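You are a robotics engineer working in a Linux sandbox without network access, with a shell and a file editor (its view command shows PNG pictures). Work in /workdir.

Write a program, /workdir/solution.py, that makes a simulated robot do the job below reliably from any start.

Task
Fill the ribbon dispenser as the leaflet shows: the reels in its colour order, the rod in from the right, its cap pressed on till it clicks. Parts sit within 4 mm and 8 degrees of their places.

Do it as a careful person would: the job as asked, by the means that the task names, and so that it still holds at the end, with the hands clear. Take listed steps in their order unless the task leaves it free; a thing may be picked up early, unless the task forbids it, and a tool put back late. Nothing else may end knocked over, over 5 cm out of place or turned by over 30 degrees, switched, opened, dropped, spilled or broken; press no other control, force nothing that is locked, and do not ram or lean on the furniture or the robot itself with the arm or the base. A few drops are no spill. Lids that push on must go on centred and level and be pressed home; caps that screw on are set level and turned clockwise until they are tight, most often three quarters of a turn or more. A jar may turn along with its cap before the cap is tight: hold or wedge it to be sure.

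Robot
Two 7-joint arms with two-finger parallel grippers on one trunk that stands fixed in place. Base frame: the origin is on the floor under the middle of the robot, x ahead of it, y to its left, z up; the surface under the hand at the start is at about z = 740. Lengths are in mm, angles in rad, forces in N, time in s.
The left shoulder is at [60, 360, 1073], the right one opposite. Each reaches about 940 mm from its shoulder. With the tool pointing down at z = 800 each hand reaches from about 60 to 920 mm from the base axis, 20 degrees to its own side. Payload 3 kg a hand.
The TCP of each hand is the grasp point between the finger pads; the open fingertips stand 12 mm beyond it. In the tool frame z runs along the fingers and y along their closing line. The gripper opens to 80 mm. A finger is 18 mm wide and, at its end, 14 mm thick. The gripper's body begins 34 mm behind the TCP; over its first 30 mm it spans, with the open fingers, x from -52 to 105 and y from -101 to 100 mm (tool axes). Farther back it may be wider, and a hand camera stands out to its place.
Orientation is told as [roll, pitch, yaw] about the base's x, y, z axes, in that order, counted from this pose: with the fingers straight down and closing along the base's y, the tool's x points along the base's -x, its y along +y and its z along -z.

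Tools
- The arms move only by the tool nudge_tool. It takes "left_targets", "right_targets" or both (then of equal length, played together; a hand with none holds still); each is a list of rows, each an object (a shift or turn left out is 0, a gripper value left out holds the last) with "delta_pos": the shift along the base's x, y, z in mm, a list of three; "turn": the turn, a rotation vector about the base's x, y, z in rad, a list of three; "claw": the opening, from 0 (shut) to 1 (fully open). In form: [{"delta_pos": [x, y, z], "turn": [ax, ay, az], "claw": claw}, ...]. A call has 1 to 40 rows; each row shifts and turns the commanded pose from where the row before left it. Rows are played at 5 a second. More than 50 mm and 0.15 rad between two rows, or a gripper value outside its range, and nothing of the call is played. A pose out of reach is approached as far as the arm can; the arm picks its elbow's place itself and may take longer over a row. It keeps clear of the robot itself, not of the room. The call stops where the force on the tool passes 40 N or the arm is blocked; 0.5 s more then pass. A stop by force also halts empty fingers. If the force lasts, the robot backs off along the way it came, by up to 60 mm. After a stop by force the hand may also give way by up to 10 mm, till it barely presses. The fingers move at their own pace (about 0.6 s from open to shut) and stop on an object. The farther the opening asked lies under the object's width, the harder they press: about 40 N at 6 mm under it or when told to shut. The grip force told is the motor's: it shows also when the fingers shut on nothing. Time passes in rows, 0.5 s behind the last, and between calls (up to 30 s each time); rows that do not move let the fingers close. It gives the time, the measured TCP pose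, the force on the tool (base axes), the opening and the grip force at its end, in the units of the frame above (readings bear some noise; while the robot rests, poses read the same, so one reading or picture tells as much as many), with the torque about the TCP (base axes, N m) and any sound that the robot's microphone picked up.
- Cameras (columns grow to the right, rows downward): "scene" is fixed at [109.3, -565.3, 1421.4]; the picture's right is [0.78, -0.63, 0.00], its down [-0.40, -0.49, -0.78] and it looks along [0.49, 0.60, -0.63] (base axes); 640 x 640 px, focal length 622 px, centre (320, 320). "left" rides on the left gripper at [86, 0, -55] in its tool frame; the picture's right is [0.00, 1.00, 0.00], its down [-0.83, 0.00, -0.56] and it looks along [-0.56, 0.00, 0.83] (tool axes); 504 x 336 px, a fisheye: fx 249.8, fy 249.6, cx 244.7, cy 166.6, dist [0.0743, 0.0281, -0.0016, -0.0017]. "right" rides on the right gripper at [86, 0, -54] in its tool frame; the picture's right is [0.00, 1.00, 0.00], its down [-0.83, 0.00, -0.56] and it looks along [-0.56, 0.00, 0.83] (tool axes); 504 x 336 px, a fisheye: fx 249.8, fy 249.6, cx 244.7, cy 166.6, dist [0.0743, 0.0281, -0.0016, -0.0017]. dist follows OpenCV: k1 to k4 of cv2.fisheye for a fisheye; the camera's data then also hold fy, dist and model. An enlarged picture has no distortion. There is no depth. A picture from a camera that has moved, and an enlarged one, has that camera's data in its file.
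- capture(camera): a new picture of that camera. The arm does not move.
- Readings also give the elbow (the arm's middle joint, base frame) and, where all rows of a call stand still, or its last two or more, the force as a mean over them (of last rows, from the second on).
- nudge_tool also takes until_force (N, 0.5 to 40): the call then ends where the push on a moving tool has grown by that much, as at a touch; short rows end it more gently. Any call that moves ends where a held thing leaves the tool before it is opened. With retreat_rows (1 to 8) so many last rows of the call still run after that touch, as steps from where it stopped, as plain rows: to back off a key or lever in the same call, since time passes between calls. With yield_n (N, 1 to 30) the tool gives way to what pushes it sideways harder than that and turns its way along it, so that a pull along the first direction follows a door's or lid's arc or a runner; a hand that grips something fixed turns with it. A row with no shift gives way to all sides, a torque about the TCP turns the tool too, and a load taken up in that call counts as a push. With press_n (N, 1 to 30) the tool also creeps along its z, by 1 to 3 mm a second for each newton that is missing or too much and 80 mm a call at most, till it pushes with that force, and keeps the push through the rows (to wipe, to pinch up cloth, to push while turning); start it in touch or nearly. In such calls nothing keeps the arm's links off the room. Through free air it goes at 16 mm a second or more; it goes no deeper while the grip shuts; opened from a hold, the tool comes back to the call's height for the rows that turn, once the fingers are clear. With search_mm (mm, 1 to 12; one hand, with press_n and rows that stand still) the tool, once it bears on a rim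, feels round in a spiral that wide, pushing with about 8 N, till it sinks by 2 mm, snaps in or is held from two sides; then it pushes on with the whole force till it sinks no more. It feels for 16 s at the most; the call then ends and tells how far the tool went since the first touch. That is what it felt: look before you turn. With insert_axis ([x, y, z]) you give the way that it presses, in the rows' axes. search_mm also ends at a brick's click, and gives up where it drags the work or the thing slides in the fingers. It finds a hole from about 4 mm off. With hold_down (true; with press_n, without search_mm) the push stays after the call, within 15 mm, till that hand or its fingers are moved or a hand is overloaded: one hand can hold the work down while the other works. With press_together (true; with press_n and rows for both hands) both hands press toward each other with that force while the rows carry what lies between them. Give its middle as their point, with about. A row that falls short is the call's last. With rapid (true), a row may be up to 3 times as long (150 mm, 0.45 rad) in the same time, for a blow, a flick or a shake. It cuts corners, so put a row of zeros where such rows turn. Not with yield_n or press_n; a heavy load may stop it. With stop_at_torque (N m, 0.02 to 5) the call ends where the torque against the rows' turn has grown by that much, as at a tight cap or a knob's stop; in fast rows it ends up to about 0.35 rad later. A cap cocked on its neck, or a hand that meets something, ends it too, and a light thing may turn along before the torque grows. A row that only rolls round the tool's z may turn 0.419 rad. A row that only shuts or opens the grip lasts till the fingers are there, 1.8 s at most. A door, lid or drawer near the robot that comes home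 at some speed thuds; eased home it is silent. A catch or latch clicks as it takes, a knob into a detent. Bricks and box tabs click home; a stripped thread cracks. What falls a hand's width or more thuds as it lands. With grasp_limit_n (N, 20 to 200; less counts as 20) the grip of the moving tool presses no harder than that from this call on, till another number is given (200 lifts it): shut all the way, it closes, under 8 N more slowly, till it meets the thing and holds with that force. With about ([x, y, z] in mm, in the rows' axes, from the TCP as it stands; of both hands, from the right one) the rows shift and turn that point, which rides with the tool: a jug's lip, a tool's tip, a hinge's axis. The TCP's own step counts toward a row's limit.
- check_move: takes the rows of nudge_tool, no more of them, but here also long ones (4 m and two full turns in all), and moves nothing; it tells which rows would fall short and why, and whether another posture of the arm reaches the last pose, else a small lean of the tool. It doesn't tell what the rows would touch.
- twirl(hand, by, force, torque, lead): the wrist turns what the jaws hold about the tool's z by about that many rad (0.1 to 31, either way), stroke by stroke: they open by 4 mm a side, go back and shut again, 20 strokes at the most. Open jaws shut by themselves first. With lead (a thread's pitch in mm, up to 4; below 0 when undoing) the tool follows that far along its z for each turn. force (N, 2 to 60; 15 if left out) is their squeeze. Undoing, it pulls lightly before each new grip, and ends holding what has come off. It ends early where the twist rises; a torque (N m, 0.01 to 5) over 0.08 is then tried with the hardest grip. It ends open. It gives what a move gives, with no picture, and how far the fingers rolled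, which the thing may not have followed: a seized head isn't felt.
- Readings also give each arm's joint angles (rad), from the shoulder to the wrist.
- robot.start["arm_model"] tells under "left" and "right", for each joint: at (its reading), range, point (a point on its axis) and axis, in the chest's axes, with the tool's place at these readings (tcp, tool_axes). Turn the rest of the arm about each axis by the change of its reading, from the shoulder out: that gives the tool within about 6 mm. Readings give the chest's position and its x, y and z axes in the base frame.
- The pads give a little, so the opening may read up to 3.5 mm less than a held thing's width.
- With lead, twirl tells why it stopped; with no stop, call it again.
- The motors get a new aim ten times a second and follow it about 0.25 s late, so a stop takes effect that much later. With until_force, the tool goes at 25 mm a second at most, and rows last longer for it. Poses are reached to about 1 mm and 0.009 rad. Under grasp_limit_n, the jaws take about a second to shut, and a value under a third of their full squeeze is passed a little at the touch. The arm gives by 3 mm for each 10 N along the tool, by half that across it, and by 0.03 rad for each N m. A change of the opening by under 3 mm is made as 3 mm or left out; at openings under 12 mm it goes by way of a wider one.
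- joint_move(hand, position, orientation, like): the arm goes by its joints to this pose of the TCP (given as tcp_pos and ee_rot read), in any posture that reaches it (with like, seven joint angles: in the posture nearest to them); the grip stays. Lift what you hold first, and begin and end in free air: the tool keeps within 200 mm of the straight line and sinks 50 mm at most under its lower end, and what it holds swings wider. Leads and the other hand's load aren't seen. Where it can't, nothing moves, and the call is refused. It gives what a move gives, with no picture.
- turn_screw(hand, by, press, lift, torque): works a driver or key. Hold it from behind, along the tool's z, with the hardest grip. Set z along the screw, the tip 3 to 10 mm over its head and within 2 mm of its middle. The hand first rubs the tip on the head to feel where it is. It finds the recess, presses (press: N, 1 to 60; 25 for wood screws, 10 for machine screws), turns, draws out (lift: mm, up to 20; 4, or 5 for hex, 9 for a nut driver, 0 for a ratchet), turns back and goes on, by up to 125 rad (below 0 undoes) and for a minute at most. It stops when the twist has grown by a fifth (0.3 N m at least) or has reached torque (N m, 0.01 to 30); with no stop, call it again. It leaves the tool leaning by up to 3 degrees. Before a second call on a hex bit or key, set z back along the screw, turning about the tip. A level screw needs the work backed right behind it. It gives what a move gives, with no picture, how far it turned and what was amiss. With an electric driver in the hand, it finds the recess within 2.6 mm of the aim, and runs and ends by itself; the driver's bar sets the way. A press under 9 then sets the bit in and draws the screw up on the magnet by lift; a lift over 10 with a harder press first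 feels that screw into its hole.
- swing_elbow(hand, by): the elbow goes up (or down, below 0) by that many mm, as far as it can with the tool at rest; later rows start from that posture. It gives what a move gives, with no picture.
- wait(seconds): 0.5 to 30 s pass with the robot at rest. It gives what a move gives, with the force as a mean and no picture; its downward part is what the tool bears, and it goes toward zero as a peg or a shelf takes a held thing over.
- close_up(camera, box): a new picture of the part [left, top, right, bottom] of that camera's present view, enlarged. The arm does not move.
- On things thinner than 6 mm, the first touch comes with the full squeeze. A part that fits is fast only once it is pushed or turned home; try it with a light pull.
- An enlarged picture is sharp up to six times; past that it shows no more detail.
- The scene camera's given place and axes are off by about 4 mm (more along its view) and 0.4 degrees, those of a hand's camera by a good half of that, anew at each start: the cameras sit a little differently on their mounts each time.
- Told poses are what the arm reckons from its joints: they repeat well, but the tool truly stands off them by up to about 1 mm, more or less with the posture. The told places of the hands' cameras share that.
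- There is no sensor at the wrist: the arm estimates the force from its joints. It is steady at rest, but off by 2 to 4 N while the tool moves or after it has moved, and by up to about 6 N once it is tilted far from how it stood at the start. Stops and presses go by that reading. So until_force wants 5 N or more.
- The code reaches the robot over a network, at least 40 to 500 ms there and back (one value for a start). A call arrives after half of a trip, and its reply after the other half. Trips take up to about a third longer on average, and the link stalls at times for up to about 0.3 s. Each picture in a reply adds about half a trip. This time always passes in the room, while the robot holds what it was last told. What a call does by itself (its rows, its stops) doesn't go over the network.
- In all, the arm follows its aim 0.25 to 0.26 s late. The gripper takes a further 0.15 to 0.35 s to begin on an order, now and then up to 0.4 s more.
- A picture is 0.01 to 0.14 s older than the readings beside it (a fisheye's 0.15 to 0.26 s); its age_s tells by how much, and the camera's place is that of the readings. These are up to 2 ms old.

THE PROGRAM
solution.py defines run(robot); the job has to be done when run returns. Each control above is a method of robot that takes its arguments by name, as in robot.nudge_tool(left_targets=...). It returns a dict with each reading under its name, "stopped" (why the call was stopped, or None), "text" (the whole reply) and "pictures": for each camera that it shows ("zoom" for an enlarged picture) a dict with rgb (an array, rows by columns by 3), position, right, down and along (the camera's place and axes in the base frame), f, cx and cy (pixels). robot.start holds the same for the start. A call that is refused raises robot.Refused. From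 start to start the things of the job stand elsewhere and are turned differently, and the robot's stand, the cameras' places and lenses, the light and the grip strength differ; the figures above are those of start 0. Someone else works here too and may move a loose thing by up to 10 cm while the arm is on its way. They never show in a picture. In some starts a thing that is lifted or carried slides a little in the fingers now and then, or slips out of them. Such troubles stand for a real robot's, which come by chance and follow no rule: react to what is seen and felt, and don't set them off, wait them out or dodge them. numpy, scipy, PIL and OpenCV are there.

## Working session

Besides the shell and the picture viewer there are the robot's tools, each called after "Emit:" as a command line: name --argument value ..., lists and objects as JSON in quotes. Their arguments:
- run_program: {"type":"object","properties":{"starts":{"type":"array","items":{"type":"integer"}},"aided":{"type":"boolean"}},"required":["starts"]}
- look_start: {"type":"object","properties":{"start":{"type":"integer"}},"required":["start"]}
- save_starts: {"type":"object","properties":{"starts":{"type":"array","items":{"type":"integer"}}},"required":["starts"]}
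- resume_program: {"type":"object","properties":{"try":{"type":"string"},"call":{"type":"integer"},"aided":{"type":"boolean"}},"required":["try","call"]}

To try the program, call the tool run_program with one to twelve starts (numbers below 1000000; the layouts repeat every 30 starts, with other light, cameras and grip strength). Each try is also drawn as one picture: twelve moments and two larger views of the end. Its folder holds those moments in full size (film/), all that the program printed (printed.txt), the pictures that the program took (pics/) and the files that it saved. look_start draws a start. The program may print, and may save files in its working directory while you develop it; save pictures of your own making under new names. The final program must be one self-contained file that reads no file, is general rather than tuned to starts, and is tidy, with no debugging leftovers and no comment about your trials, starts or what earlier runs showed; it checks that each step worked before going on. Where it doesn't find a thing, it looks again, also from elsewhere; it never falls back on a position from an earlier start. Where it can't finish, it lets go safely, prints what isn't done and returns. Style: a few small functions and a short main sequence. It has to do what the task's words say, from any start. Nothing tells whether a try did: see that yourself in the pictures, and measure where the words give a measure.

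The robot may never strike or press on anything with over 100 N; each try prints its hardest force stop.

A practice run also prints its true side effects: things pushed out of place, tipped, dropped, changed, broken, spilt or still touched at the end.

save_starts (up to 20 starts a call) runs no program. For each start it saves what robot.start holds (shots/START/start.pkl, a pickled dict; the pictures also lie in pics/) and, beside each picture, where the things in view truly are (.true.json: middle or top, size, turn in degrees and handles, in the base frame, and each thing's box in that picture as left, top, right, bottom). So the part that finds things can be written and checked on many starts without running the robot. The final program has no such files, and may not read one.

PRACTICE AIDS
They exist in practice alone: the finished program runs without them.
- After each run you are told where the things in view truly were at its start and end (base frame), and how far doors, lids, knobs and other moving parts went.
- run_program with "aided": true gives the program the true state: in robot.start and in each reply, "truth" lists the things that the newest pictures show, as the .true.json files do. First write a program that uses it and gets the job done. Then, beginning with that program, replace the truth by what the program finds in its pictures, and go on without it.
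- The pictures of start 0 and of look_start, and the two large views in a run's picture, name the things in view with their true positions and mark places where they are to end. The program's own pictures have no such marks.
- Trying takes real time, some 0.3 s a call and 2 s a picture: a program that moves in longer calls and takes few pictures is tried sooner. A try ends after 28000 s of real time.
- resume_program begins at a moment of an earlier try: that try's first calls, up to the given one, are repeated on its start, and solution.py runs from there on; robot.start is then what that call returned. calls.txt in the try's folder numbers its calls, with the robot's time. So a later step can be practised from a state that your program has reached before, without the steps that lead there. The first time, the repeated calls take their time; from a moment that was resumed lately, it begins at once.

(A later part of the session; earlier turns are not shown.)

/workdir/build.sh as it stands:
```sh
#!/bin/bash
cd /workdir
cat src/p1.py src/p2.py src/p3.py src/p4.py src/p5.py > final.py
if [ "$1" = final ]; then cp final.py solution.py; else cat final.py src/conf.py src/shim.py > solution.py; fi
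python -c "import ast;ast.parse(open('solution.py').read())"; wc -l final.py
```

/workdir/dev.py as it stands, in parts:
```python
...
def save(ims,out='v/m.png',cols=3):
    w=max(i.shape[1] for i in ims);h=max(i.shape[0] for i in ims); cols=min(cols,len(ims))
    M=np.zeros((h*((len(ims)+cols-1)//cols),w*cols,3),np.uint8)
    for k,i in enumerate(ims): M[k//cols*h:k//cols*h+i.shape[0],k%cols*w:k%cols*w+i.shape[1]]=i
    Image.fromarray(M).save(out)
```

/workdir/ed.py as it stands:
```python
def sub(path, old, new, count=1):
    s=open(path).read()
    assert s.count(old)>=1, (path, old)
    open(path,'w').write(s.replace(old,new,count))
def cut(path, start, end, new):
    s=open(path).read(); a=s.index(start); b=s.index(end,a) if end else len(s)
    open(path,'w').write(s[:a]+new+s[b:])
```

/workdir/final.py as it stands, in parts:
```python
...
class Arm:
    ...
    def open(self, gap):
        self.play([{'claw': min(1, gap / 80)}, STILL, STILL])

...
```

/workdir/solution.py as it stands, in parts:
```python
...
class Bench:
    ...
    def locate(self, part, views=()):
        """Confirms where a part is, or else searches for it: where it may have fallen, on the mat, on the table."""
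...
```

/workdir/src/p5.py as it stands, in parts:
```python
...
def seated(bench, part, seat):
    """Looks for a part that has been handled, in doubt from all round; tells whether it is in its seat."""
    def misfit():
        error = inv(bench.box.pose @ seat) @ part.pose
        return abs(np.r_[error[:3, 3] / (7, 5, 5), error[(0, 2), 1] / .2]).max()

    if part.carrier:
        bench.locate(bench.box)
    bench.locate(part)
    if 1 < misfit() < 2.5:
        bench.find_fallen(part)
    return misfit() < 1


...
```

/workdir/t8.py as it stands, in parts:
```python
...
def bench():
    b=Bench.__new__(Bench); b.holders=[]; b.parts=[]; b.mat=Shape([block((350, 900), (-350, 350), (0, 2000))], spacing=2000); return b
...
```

View /workdir/v/m.png

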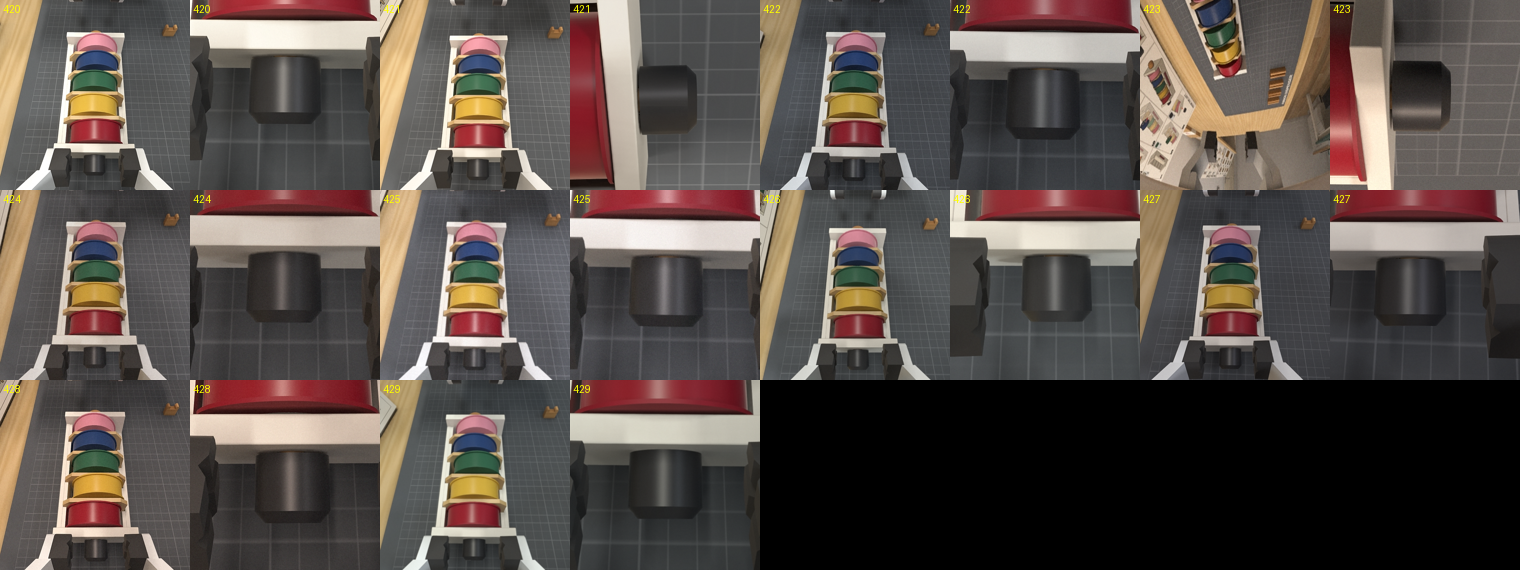

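Emit:
run_program --starts '[430,431,432,433,434,435,436,437,438,439]'

```text
start 430: the program ran to its end; ended at 1146 s after 595 calls; force stops 0; side effects: none; picture: runs/044_start430/film.png
truly, at the start (base frame, mm): divider middle [435.0, 355.0, 771.0], turned -90.0 degrees; divider middle [435.0, 313.0, 771.0], turned -90.0 degrees; divider middle [435.0, 271.0, 771.0], turned -90.0 degrees; divider middle [435.0, 229.0, 771.0], turned -90.0 degrees; ribbon reel middle [595.0, -182.0, 758.0], turned 47.0 degrees; ribbon reel middle [619.0, 224.0, 758.0], turned -69.0 degrees; ribbon reel middle [486.0, 405.0, 758.0], turned 88.0 degrees; ribbon reel middle [647.0, 13.0, 758.0], turned -172.0 degrees; ribbon reel middle [607.0, 422.0, 758.0], turned 92.0 degrees; wooden rod middle [435.0, -123.0, 764.0], turned -87.0 degrees; end cap middle [374.0, 168.0, 757.0], turned 60.0 degrees; ribbon dispenser middle [560.0, 75.0, 775.0], turned -90.0 degrees; ribbon dispenser board middle [520.0, 75.0, 752.0], turned -90.0 degrees; ribbon dispenser leaflet middle [847.0, 64.0, 873.0], turned -88.0 degrees
truly, at the end (base frame, mm): divider middle [560.0, 34.0, 777.0], turned -91.0 degrees; divider middle [560.0, 62.0, 777.0], turned -91.0 degrees; divider middle [560.0, 90.0, 777.0], turned -91.0 degrees; divider middle [561.0, 117.0, 777.0], turned -91.0 degrees; ribbon reel middle [559.0, 130.0, 782.0], turned -1.0 degrees; ribbon reel middle [561.0, 104.0, 782.0], turned 0.0 degrees; ribbon reel middle [561.0, 75.0, 782.0], turned 0.0 degrees; ribbon reel middle [561.0, 50.0, 782.0], turned -1.0 degrees; ribbon reel middle [558.0, 22.0, 782.0], turned 0.0 degrees; wooden rod middle [560.0, 73.0, 781.0], turned 75.0 degrees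; end cap middle [561.0, 160.0, 781.0], turned -1.0 degrees
Mishap: the red reel has moved
The dispenser is filled: red, yellow, green, blue, pink

start 431: the program ran to its end; ended at 939 s after 603 calls; force stops 0; side effects: none; picture: runs/044_start431/film.png
truly, at the start (base frame, mm): divider middle [435.0, 355.0, 771.0], turned -90.0 degrees; divider middle [435.0, 313.0, 771.0], turned -90.0 degrees; divider middle [435.0, 271.0, 771.0], turned -90.0 degrees; divider middle [435.0, 229.0, 771.0], turned -90.0 degrees; ribbon reel middle [612.0, -177.0, 758.0], turned -13.0 degrees; ribbon reel middle [588.0, 233.0, 758.0], turned 75.0 degrees; ribbon reel middle [554.0, 368.0, 758.0], turned -74.0 degrees; ribbon reel middle [627.0, -88.0, 758.0], turned 61.0 degrees; ribbon reel middle [642.0, 367.0, 758.0], turned 89.0 degrees; wooden rod middle [435.0, -123.0, 764.0], turned -86.0 degrees; end cap middle [437.0, 23.0, 757.0], turned -91.0 degrees; ribbon dispenser middle [560.0, 75.0, 775.0], turned -90.0 degrees; ribbon dispenser leaflet middle [839.0, 65.0, 873.0], turned -88.0 degrees; ribbon dispenser board middle [520.0, 75.0, 752.0], turned -90.0 degrees
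truly, at the end (base frame, mm): divider middle [561.0, 36.0, 777.0], turned -89.0 degrees; divider middle [561.0, 63.0, 777.0], turned -89.0 degrees; divider middle [561.0, 91.0, 777.0], turned -89.0 degrees; divider middle [561.0, 118.0, 777.0], turned -89.0 degrees; ribbon reel middle [559.0, 132.0, 782.0], turned -179.0 degrees; ribbon reel middle [560.0, 104.0, 782.0], turned -179.0 degrees; ribbon reel middle [560.0, 78.0, 782.0], turned -179.0 degrees; ribbon reel middle [562.0, 48.0, 782.0], turned 1.0 degrees; ribbon reel middle [562.0, 22.0, 782.0], turned 1.0 degrees; wooden rod middle [561.0, 74.0, 781.0], turned 69.0 degrees; end cap middle [560.0, 161.0, 781.0], turned 1.0 degrees
The dispenser is filled: red, yellow, green, blue, pink

start 432: the program ran to its end; ended at 1229 s after 656 calls; force stops 0; side effects: none; picture: runs/044_start432/film.png
truly, at the start (base frame, mm): divider middle [485.0, 255.0, 771.0], turned -90.0 degrees; divider middle [485.0, 213.0, 771.0], turned -90.0 degrees; divider middle [485.0, 171.0, 771.0], turned -90.0 degrees; divider middle [485.0, 129.0, 771.0], turned -90.0 degrees; ribbon reel middle [685.0, -295.0, 758.0], turned -90.0 degrees; ribbon reel middle [669.0, 105.0, 758.0], turned 125.0 degrees; ribbon reel middle [649.0, 336.0, 756.0], turned -133.0 degrees; ribbon reel middle [685.0, -195.0, 758.0], turned -90.0 degrees; ribbon reel middle [675.0, 245.0, 758.0], turned -90.0 degrees; wooden rod middle [485.0, -223.0, 764.0], turned -85.0 degrees; end cap middle [409.0, 81.0, 753.0], turned -137.0 degrees; ribbon dispenser middle [610.0, -25.0, 775.0], turned -90.0 degrees; ribbon dispenser board middle [570.0, -25.0, 752.0], turned -90.0 degrees; ribbon dispenser leaflet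 middle [886.0, 21.0, 873.0], turned -87.0 degrees
truly, at the end (base frame, mm): divider middle [612.0, -65.0, 777.0], turned -90.0 degrees; divider middle [611.0, -37.0, 777.0], turned -91.0 degrees; divider middle [612.0, -9.0, 777.0], turned -90.0 degrees; divider middle [612.0, 18.0, 777.0], turned -90.0 degrees; ribbon reel middle [611.0, 32.0, 782.0], turned 180.0 degrees; ribbon reel middle [613.0, 4.0, 782.0], turned 0.0 degrees; ribbon reel middle [613.0, -24.0, 782.0], turned 180.0 degrees; ribbon reel middle [612.0, -50.0, 782.0], turned 180.0 degrees; ribbon reel middle [612.0, -78.0, 782.0], turned 0.0 degrees; wooden rod middle [612.0, -27.0, 781.0], turned 180.0 degrees; end cap middle [612.0, 61.0, 781.0], turned 0.0 degrees
Mishap: the red reel slipped from the fingers
Mishap: the red reel has moved
The dispenser is filled: red, yellow, green, blue, pink

start 433: the program ran to its end; ended at 1105 s after 681 calls; force stops 0; side effects: none; picture: runs/044_start433/film.png
truly, at the start (base frame, mm): divider middle [535.0, 305.0, 771.0], turned -90.0 degrees; divider middle [535.0, 263.0, 771.0], turned -90.0 degrees; divider middle [535.0, 221.0, 771.0], turned -90.0 degrees; divider middle [535.0, 179.0, 771.0], turned -90.0 degrees; ribbon reel middle [735.0, -245.0, 758.0], turned -90.0 degrees; ribbon reel middle [756.0, 191.0, 758.0], turned 171.0 degrees; ribbon reel middle [635.0, 285.0, 758.0], turned -90.0 degrees; ribbon reel middle [740.0, -165.0, 758.0], turned 81.0 degrees; ribbon reel middle [739.0, 354.0, 758.0], turned -56.0 degrees; wooden rod middle [535.0, -173.0, 764.0], turned -86.0 degrees; end cap middle [479.0, 60.0, 757.0], turned 28.0 degrees; ribbon dispenser middle [660.0, 25.0, 775.0],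 turned -90.0 degrees; ribbon dispenser board middle [620.0, 25.0, 752.0], turned -90.0 degrees; ribbon dispenser leaflet middle [903.0, 37.0, 873.0], turned -90.0 degrees
truly, at the end (base frame, mm): divider middle [660.0, -16.0, 777.0], turned -90.0 degrees; divider middle [661.0, 12.0, 777.0], turned -90.0 degrees; divider middle [660.0, 39.0, 777.0], turned 90.0 degrees; divider middle [660.0, 67.0, 777.0], turned -89.0 degrees; ribbon reel middle [661.0, 81.0, 782.0], turned -180.0 degrees; ribbon reel middle [661.0, 53.0, 782.0], turned -180.0 degrees; ribbon reel middle [661.0, 26.0, 782.0], turned 0.0 degrees; ribbon reel middle [660.0, 0.0, 782.0], turned 1.0 degrees; ribbon reel middle [660.0, -29.0, 782.0], turned 0.0 degrees; wooden rod middle [660.0, 22.0, 781.0], turned 66.0 degrees; end cap middle [660.0, 110.0, 781.0], turned -180.0 degrees
Mishap: the divider slipped from the fingers
Mishap: the green reel slipped from the fingers
The dispenser is filled: red, yellow, green, blue, pink

start 434: the program ran to its end; ended at 1143 s after 651 calls; force stops 0; side effects: none; picture: runs/044_start434/film.png
truly, at the start (base frame, mm): divider middle [385.0, 355.0, 771.0], turned -90.0 degrees; divider middle [385.0, 313.0, 771.0], turned -90.0 degrees; divider middle [385.0, 271.0, 771.0], turned -90.0 degrees; divider middle [385.0, 229.0, 771.0], turned -90.0 degrees; ribbon reel middle [585.0, -195.0, 758.0], turned -90.0 degrees; ribbon reel middle [580.0, 228.0, 758.0], turned 8.0 degrees; ribbon reel middle [470.0, 423.0, 758.0], turned 140.0 degrees; ribbon reel middle [557.0, -53.0, 758.0], turned 87.0 degrees; ribbon reel middle [604.0, 419.0, 758.0], turned -115.0 degrees; wooden rod middle [385.0, -123.0, 764.0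], turned -86.0 degrees; end cap middle [364.0, 87.0, 757.0], turned -166.0 degrees; ribbon dispenser leaflet middle [776.0, 15.0, 873.0], turned -97.0 degrees; ribbon dispenser middle [510.0, 75.0, 775.0], turned -90.0 degrees; ribbon dispenser board middle [470.0, 75.0, 752.0], turned -90.0 degrees
truly, at the end (base frame, mm): divider middle [510.0, 35.0, 777.0], turned -90.0 degrees; divider middle [510.0, 62.0, 777.0], turned -90.0 degrees; divider middle [510.0, 90.0, 777.0], turned -90.0 degrees; divider middle [510.0, 117.0, 777.0], turned -90.0 degrees; ribbon reel middle [510.0, 131.0, 782.0], turned 180.0 degrees; ribbon reel middle [509.0, 103.0, 782.0], turned 0.0 degrees; ribbon reel middle [510.0, 76.0, 782.0], turned 0.0 degrees; ribbon reel middle [510.0, 48.0, 782.0], turned 0.0 degrees; ribbon reel middle [508.0, 21.0, 782.0], turned 0.0 degrees; wooden rod middle [510.0, 73.0, 781.0], turned 0.0 degrees; end cap middle [510.0, 161.0, 781.0], turned -180.0 degrees
Mishap: the yellow reel slipped from the fingers
Mishap: the yellow reel slipped from the fingers
The dispenser is filled: red, yellow, green, blue, pink

start 435: the program ran to its end; ended at 975 s after 574 calls; force stops 0; side effects: none; picture: runs/044_start435/film.png
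truly, at the start (base frame, mm): divider middle [435.0, 205.0, 771.0], turned -90.0 degrees; divider middle [435.0, 163.0, 771.0], turned -90.0 degrees; divider middle [435.0, 121.0, 771.0], turned -90.0 degrees; divider middle [435.0, 79.0, 771.0], turned -90.0 degrees; ribbon reel middle [742.0, -304.0, 750.0], turned 119.0 degrees; ribbon reel middle [625.0, 95.0, 758.0], turned -90.0 degrees; ribbon reel middle [544.0, 193.0, 758.0], turned 73.0 degrees; ribbon reel middle [597.0, -232.0, 758.0], turned 116.0 degrees; ribbon reel middle [632.0, 248.0, 758.0], turned -96.0 degrees; wooden rod middle [435.0, -273.0, 764.0], turned -87.0 degrees; end cap middle [423.0, -23.0, 757.0], turned -166.0 degrees; ribbon dispenser middle [560.0, -75.0, 775.0], turned -90.0 degrees; ribbon dispenser board middle [520.0, -75.0, 752.0], turned -90.0 degrees; ribbon dispenser leaflet middle [835.0, -13.0, 873.0], turned -88.0 degrees
truly, at the end (base frame, mm): divider middle [560.0, -117.0, 777.0], turned -90.0 degrees; divider middle [560.0, -89.0, 777.0], turned -90.0 degrees; divider middle [560.0, -62.0, 777.0], turned -90.0 degrees; divider middle [560.0, -34.0, 777.0], turned -90.0 degrees; ribbon reel middle [560.0, -20.0, 782.0], turned 0.0 degrees; ribbon reel middle [559.0, -48.0, 782.0], turned 0.0 degrees; ribbon reel middle [560.0, -75.0, 782.0], turned 0.0 degrees; ribbon reel middle [559.0, -103.0, 782.0], turned 0.0 degrees; ribbon reel middle [560.0, -130.0, 782.0], turned 0.0 degrees; wooden rod middle [560.0, -79.0, 781.0], turned 0.0 degrees; end cap middle [560.0, 9.0, 781.0], turned 0.0 degrees
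The dispenser is filled: red, yellow, green, blue, pink

start 436: the program ran to its end; ended at 871 s after 563 calls; force stops 0; side effects: none; picture: runs/044_start436/film.png
truly, at the start (base frame, mm): divider middle [585.0, 205.0, 771.0], turned -90.0 degrees; divider middle [585.0, 163.0, 771.0], turned -90.0 degrees; divider middle [585.0, 121.0, 771.0], turned -90.0 degrees; divider middle [585.0, 79.0, 771.0], turned -90.0 degrees; ribbon reel middle [785.0, -345.0, 758.0], turned -90.0 degrees; ribbon reel middle [802.0, 72.0, 758.0], turned -172.0 degrees; ribbon reel middle [703.0, 203.0, 758.0], turned 151.0 degrees; ribbon reel middle [738.0, -227.0, 758.0], turned -154.0 degrees; ribbon reel middle [827.0, 207.0, 756.0], turned 38.0 degrees; wooden rod middle [585.0, -273.0, 764.0], turned -85.0 degrees; end cap middle [603.0, -121.0, 757.0], turned 4.0 degrees; ribbon dispenser middle [710.0, -75.0, 775.0], turned -90.0 degrees; ribbon dispenser board middle [670.0, -75.0, 752.0], turned -90.0 degrees
truly, at the end (base frame, mm): divider middle [711.0, -116.0, 777.0], turned -91.0 degrees; divider middle [712.0, -88.0, 777.0], turned -91.0 degrees; divider middle [712.0, -60.0, 777.0], turned -91.0 degrees; divider middle [713.0, -33.0, 777.0], turned -91.0 degrees; ribbon reel middle [711.0, -19.0, 782.0], turned 179.0 degrees; ribbon reel middle [713.0, -48.0, 782.0], turned -1.0 degrees; ribbon reel middle [713.0, -74.0, 782.0], turned 179.0 degrees; ribbon reel middle [710.0, -101.0, 782.0], turned -1.0 degrees; ribbon reel middle [709.0, -129.0, 782.0], turned 180.0 degrees; wooden rod middle [712.0, -77.0, 781.0], turned 14.0 degrees; end cap middle [713.0, 10.0, 781.0], turned 179.0 degrees
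The dispenser is filled: red, yellow, green, blue, pink

start 437: the program ran to its end; ended at 982 s after 573 calls; force stops 0; side effects: none; picture: runs/044_start437/film.png
truly, at the start (base frame, mm): divider middle [485.0, 255.0, 771.0], turned -90.0 degrees; divider middle [485.0, 213.0, 771.0], turned -90.0 degrees; divider middle [485.0, 171.0, 771.0], turned -90.0 degrees; divider middle [485.0, 129.0, 771.0], turned -90.0 degrees; ribbon reel middle [645.0, -291.0, 758.0], turned -141.0 degrees; ribbon reel middle [642.0, 141.0, 758.0], turned 122.0 degrees; ribbon reel middle [585.0, 235.0, 758.0], turned -90.0 degrees; ribbon reel middle [654.0, -153.0, 758.0], turned -75.0 degrees; ribbon reel middle [719.0, 272.0, 758.0], turned -93.0 degrees; wooden rod middle [485.0, -223.0, 764.0], turned -87.0 degrees; end cap middle [475.0, 68.0, 757.0], turned 71.0 degrees; ribbon dispenser middle [610.0, -25.0, 775.0], turned -90.0 degrees; ribbon dispenser leaflet middle [863.0, -56.0, 873.0], turned -86.0 degrees; ribbon dispenser board middle [570.0, -25.0, 752.0], turned -90.0 degrees
truly, at the end (base frame, mm): divider middle [612.0, -66.0, 777.0], turned -91.0 degrees; divider middle [612.0, -38.0, 777.0], turned -91.0 degrees; divider middle [613.0, -11.0, 777.0], turned -91.0 degrees; divider middle [613.0, 17.0, 777.0], turned -91.0 degrees; ribbon reel middle [613.0, 30.0, 782.0], turned -180.0 degrees; ribbon reel middle [614.0, 3.0, 782.0], turned -1.0 degrees; ribbon reel middle [611.0, -26.0, 782.0], turned -1.0 degrees; ribbon reel middle [611.0, -50.0, 782.0], turned 179.0 degrees; ribbon reel middle [611.0, -79.0, 782.0], turned -1.0 degrees; wooden rod middle [613.0, -28.0, 781.0], turned -1.0 degrees; end cap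 middle [613.0, 60.0, 781.0], turned 179.0 degrees
The dispenser is filled: red, yellow, green, blue, pink

start 438: the program ran to its end; ended at 916 s after 543 calls; force stops 0; side effects: none; picture: runs/044_start438/film.png
truly, at the start (base frame, mm): divider middle [385.0, 255.0, 771.0], turned -90.0 degrees; divider middle [385.0, 213.0, 771.0], turned -90.0 degrees; divider middle [385.0, 171.0, 771.0], turned -90.0 degrees; divider middle [385.0, 129.0, 771.0], turned -90.0 degrees; ribbon reel middle [572.0, -277.0, 758.0], turned -84.0 degrees; ribbon reel middle [579.0, 128.0, 758.0], turned 101.0 degrees; ribbon reel middle [485.0, 235.0, 758.0], turned -90.0 degrees; ribbon reel middle [537.0, -156.0, 758.0], turned -39.0 degrees; ribbon reel middle [600.0, 322.0, 758.0], turned -28.0 degrees; wooden rod middle [385.0, -223.0, 764.0], turned -86.0 degrees; end cap middle [397.0, 92.0, 757.0], turned 119.0 degrees; ribbon dispenser leaflet middle [746.0, -13.0, 873.0], turned -92.0 degrees; ribbon dispenser middle [510.0, -25.0, 775.0], turned -90.0 degrees; ribbon dispenser board middle [470.0, -25.0, 752.0], turned -90.0 degrees
truly, at the end (base frame, mm): divider middle [509.0, -66.0, 777.0], turned -89.0 degrees; divider middle [509.0, -38.0, 777.0], turned -90.0 degrees; divider middle [508.0, -11.0, 777.0], turned -89.0 degrees; divider middle [508.0, 16.0, 777.0], turned -89.0 degrees; ribbon reel middle [507.0, 30.0, 782.0], turned -180.0 degrees; ribbon reel middle [510.0, 2.0, 782.0], turned -179.0 degrees; ribbon reel middle [507.0, -25.0, 782.0], turned -179.0 degrees; ribbon reel middle [509.0, -51.0, 782.0], turned -179.0 degrees; ribbon reel middle [510.0, -80.0, 782.0], turned 0.0 degrees; wooden rod middle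 [509.0, -28.0, 781.0], turned 1.0 degrees; end cap middle [508.0, 60.0, 781.0], turned -179.0 degrees
The dispenser is filled: red, yellow, green, blue, pink

start 439: the program ran to its end; ended at 1128 s after 627 calls; force stops 0; side effects: none; picture: runs/044_start439/film.png
truly, at the start (base frame, mm): divider middle [535.0, 305.0, 771.0], turned -90.0 degrees; divider middle [535.0, 263.0, 771.0], turned -90.0 degrees; divider middle [535.0, 221.0, 771.0], turned -90.0 degrees; divider middle [535.0, 179.0, 771.0], turned -90.0 degrees; ribbon reel middle [735.0, -245.0, 758.0], turned -90.0 degrees; ribbon reel middle [711.0, 232.0, 758.0], turned -108.0 degrees; ribbon reel middle [595.0, 379.0, 757.0], turned -103.0 degrees; ribbon reel middle [697.0, -123.0, 758.0], turned 47.0 degrees; ribbon reel middle [706.0, 367.0, 758.0], turned -85.0 degrees; wooden rod middle [535.0, -173.0, 764.0], turned -87.0 degrees; end cap middle [548.0, 94.0, 757.0], turned -131.0 degrees; ribbon dispenser middle [660.0, 25.0, 775.0], turned -90.0 degrees; ribbon dispenser board middle [620.0, 25.0, 752.0], turned -90.0 degrees; ribbon dispenser leaflet middle [913.0, 58.0, 873.0], turned -97.0 degrees
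truly, at the end (base frame, mm): divider middle [660.0, -13.0, 777.0], turned -90.0 degrees; divider middle [660.0, 15.0, 777.0], turned -90.0 degrees; divider middle [660.0, 42.0, 777.0], turned -90.0 degrees; divider middle [660.0, 70.0, 777.0], turned -90.0 degrees; ribbon reel middle [659.0, 84.0, 782.0], turned 179.0 degrees; ribbon reel middle [661.0, 56.0, 782.0], turned 1.0 degrees; ribbon reel middle [661.0, 29.0, 782.0], turned 180.0 degrees; ribbon reel middle [662.0, 1.0, 782.0], turned 0.0 degrees; ribbon reel middle [659.0, -26.0, 782.0], turned 0.0 degrees; wooden rod middle [661.0, 25.0, 781.0], turned 82.0 degrees; end cap middle [661.0, 113.0, 781.0], turned 0.0 degrees
Mishap: the green reel slipped from the fingers
Mishap: the cap slipped from the fingers
The dispenser is filled: red, yellow, green, blue, pink
```

```bash
cd /workdir && cat > tail.py <<'E'
import sys,glob
from PIL import Image, ImageDraw
P=sorted(glob.glob(f'runs/{sys.argv[1]}/pics/*.png'),key=lambda p:int(p.split('/')[-1].split('_')[0]))[-int(sys.argv[2]):]
n=9; w=190
M=Image.new('RGB',(n*w,((len(P)+n-1)//n)*w))
for k,p in enumerate(P):
    im=Image.open(p).convert('RGB'); im.thumbnail((w,w)); ImageDraw.Draw(im).text((3,3),p.split('/')[-1],fill=(255,255,0)); M.paste(im,((k%n)*w,(k//n)*w))
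M.save('v/m2.png')
E
python3 tail.py 043_start423 36; for d in runs/04[34]_*; do echo -n "${d: -3}: "; tac $d/calls.txt | awk '{print $4}' | awk 'BEGIN{n=0;p=0} {if($1=="nudge_tool") n++; else n=0; if(n>=8) exit; if($1=="close_up"||$1=="capture") p++} END{printf "%d  ", p}'; done
```

```text
420: 2  421: 2  422: 2  423: 58  424: 2  425: 2  426: 2  427: 2  428: 2  429: 2  430: 2  431: 2  432: 2  433: 2  434: 2  435: 2  436: 2  437: 2  438: 2  439: 2  
```

View /workdir/v/m2.png

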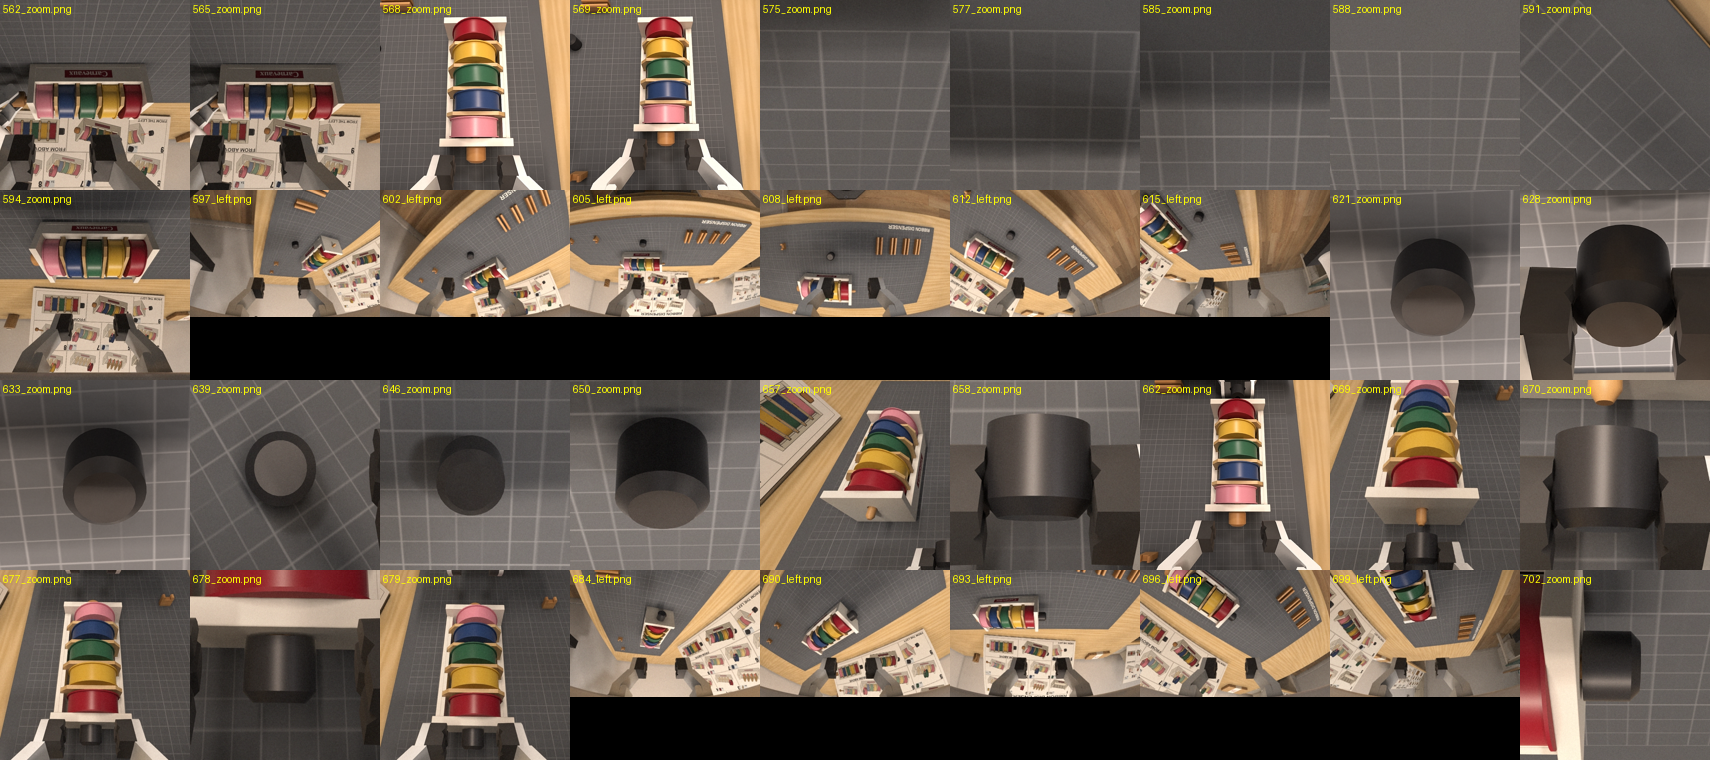

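```bash
cd /workdir && cp solution.py v/solution_044.py && python3 - <<'E'
from ed import sub
sub('src/p5.py','''    bench.locate(part)
    if 1 < misfit() < 2.5:
''','''    bench.locate(part)
    if part.fast:  # A cap that has clicked is either on the rod or has fallen well away from it.
        return norm((bench.box.pose @ seat - part.pose)[:3, 3]) < 12
    if 1 < misfit() < 2.5:
''')
E
./build.sh final && diff v/solution_044.py solution.py; md5sum solution.py; awk 'length>120' solution.py | wc -l
```

```text
1271 final.py
1228a1229,1230
>     if part.fast:  # A cap that has clicked is either on the rod or has fallen well away from it.
>         return norm((bench.box.pose @ seat - part.pose)[:3, 3]) < 12
e42b960f52517421ec8db742bc06ace1  solution.py
0
```

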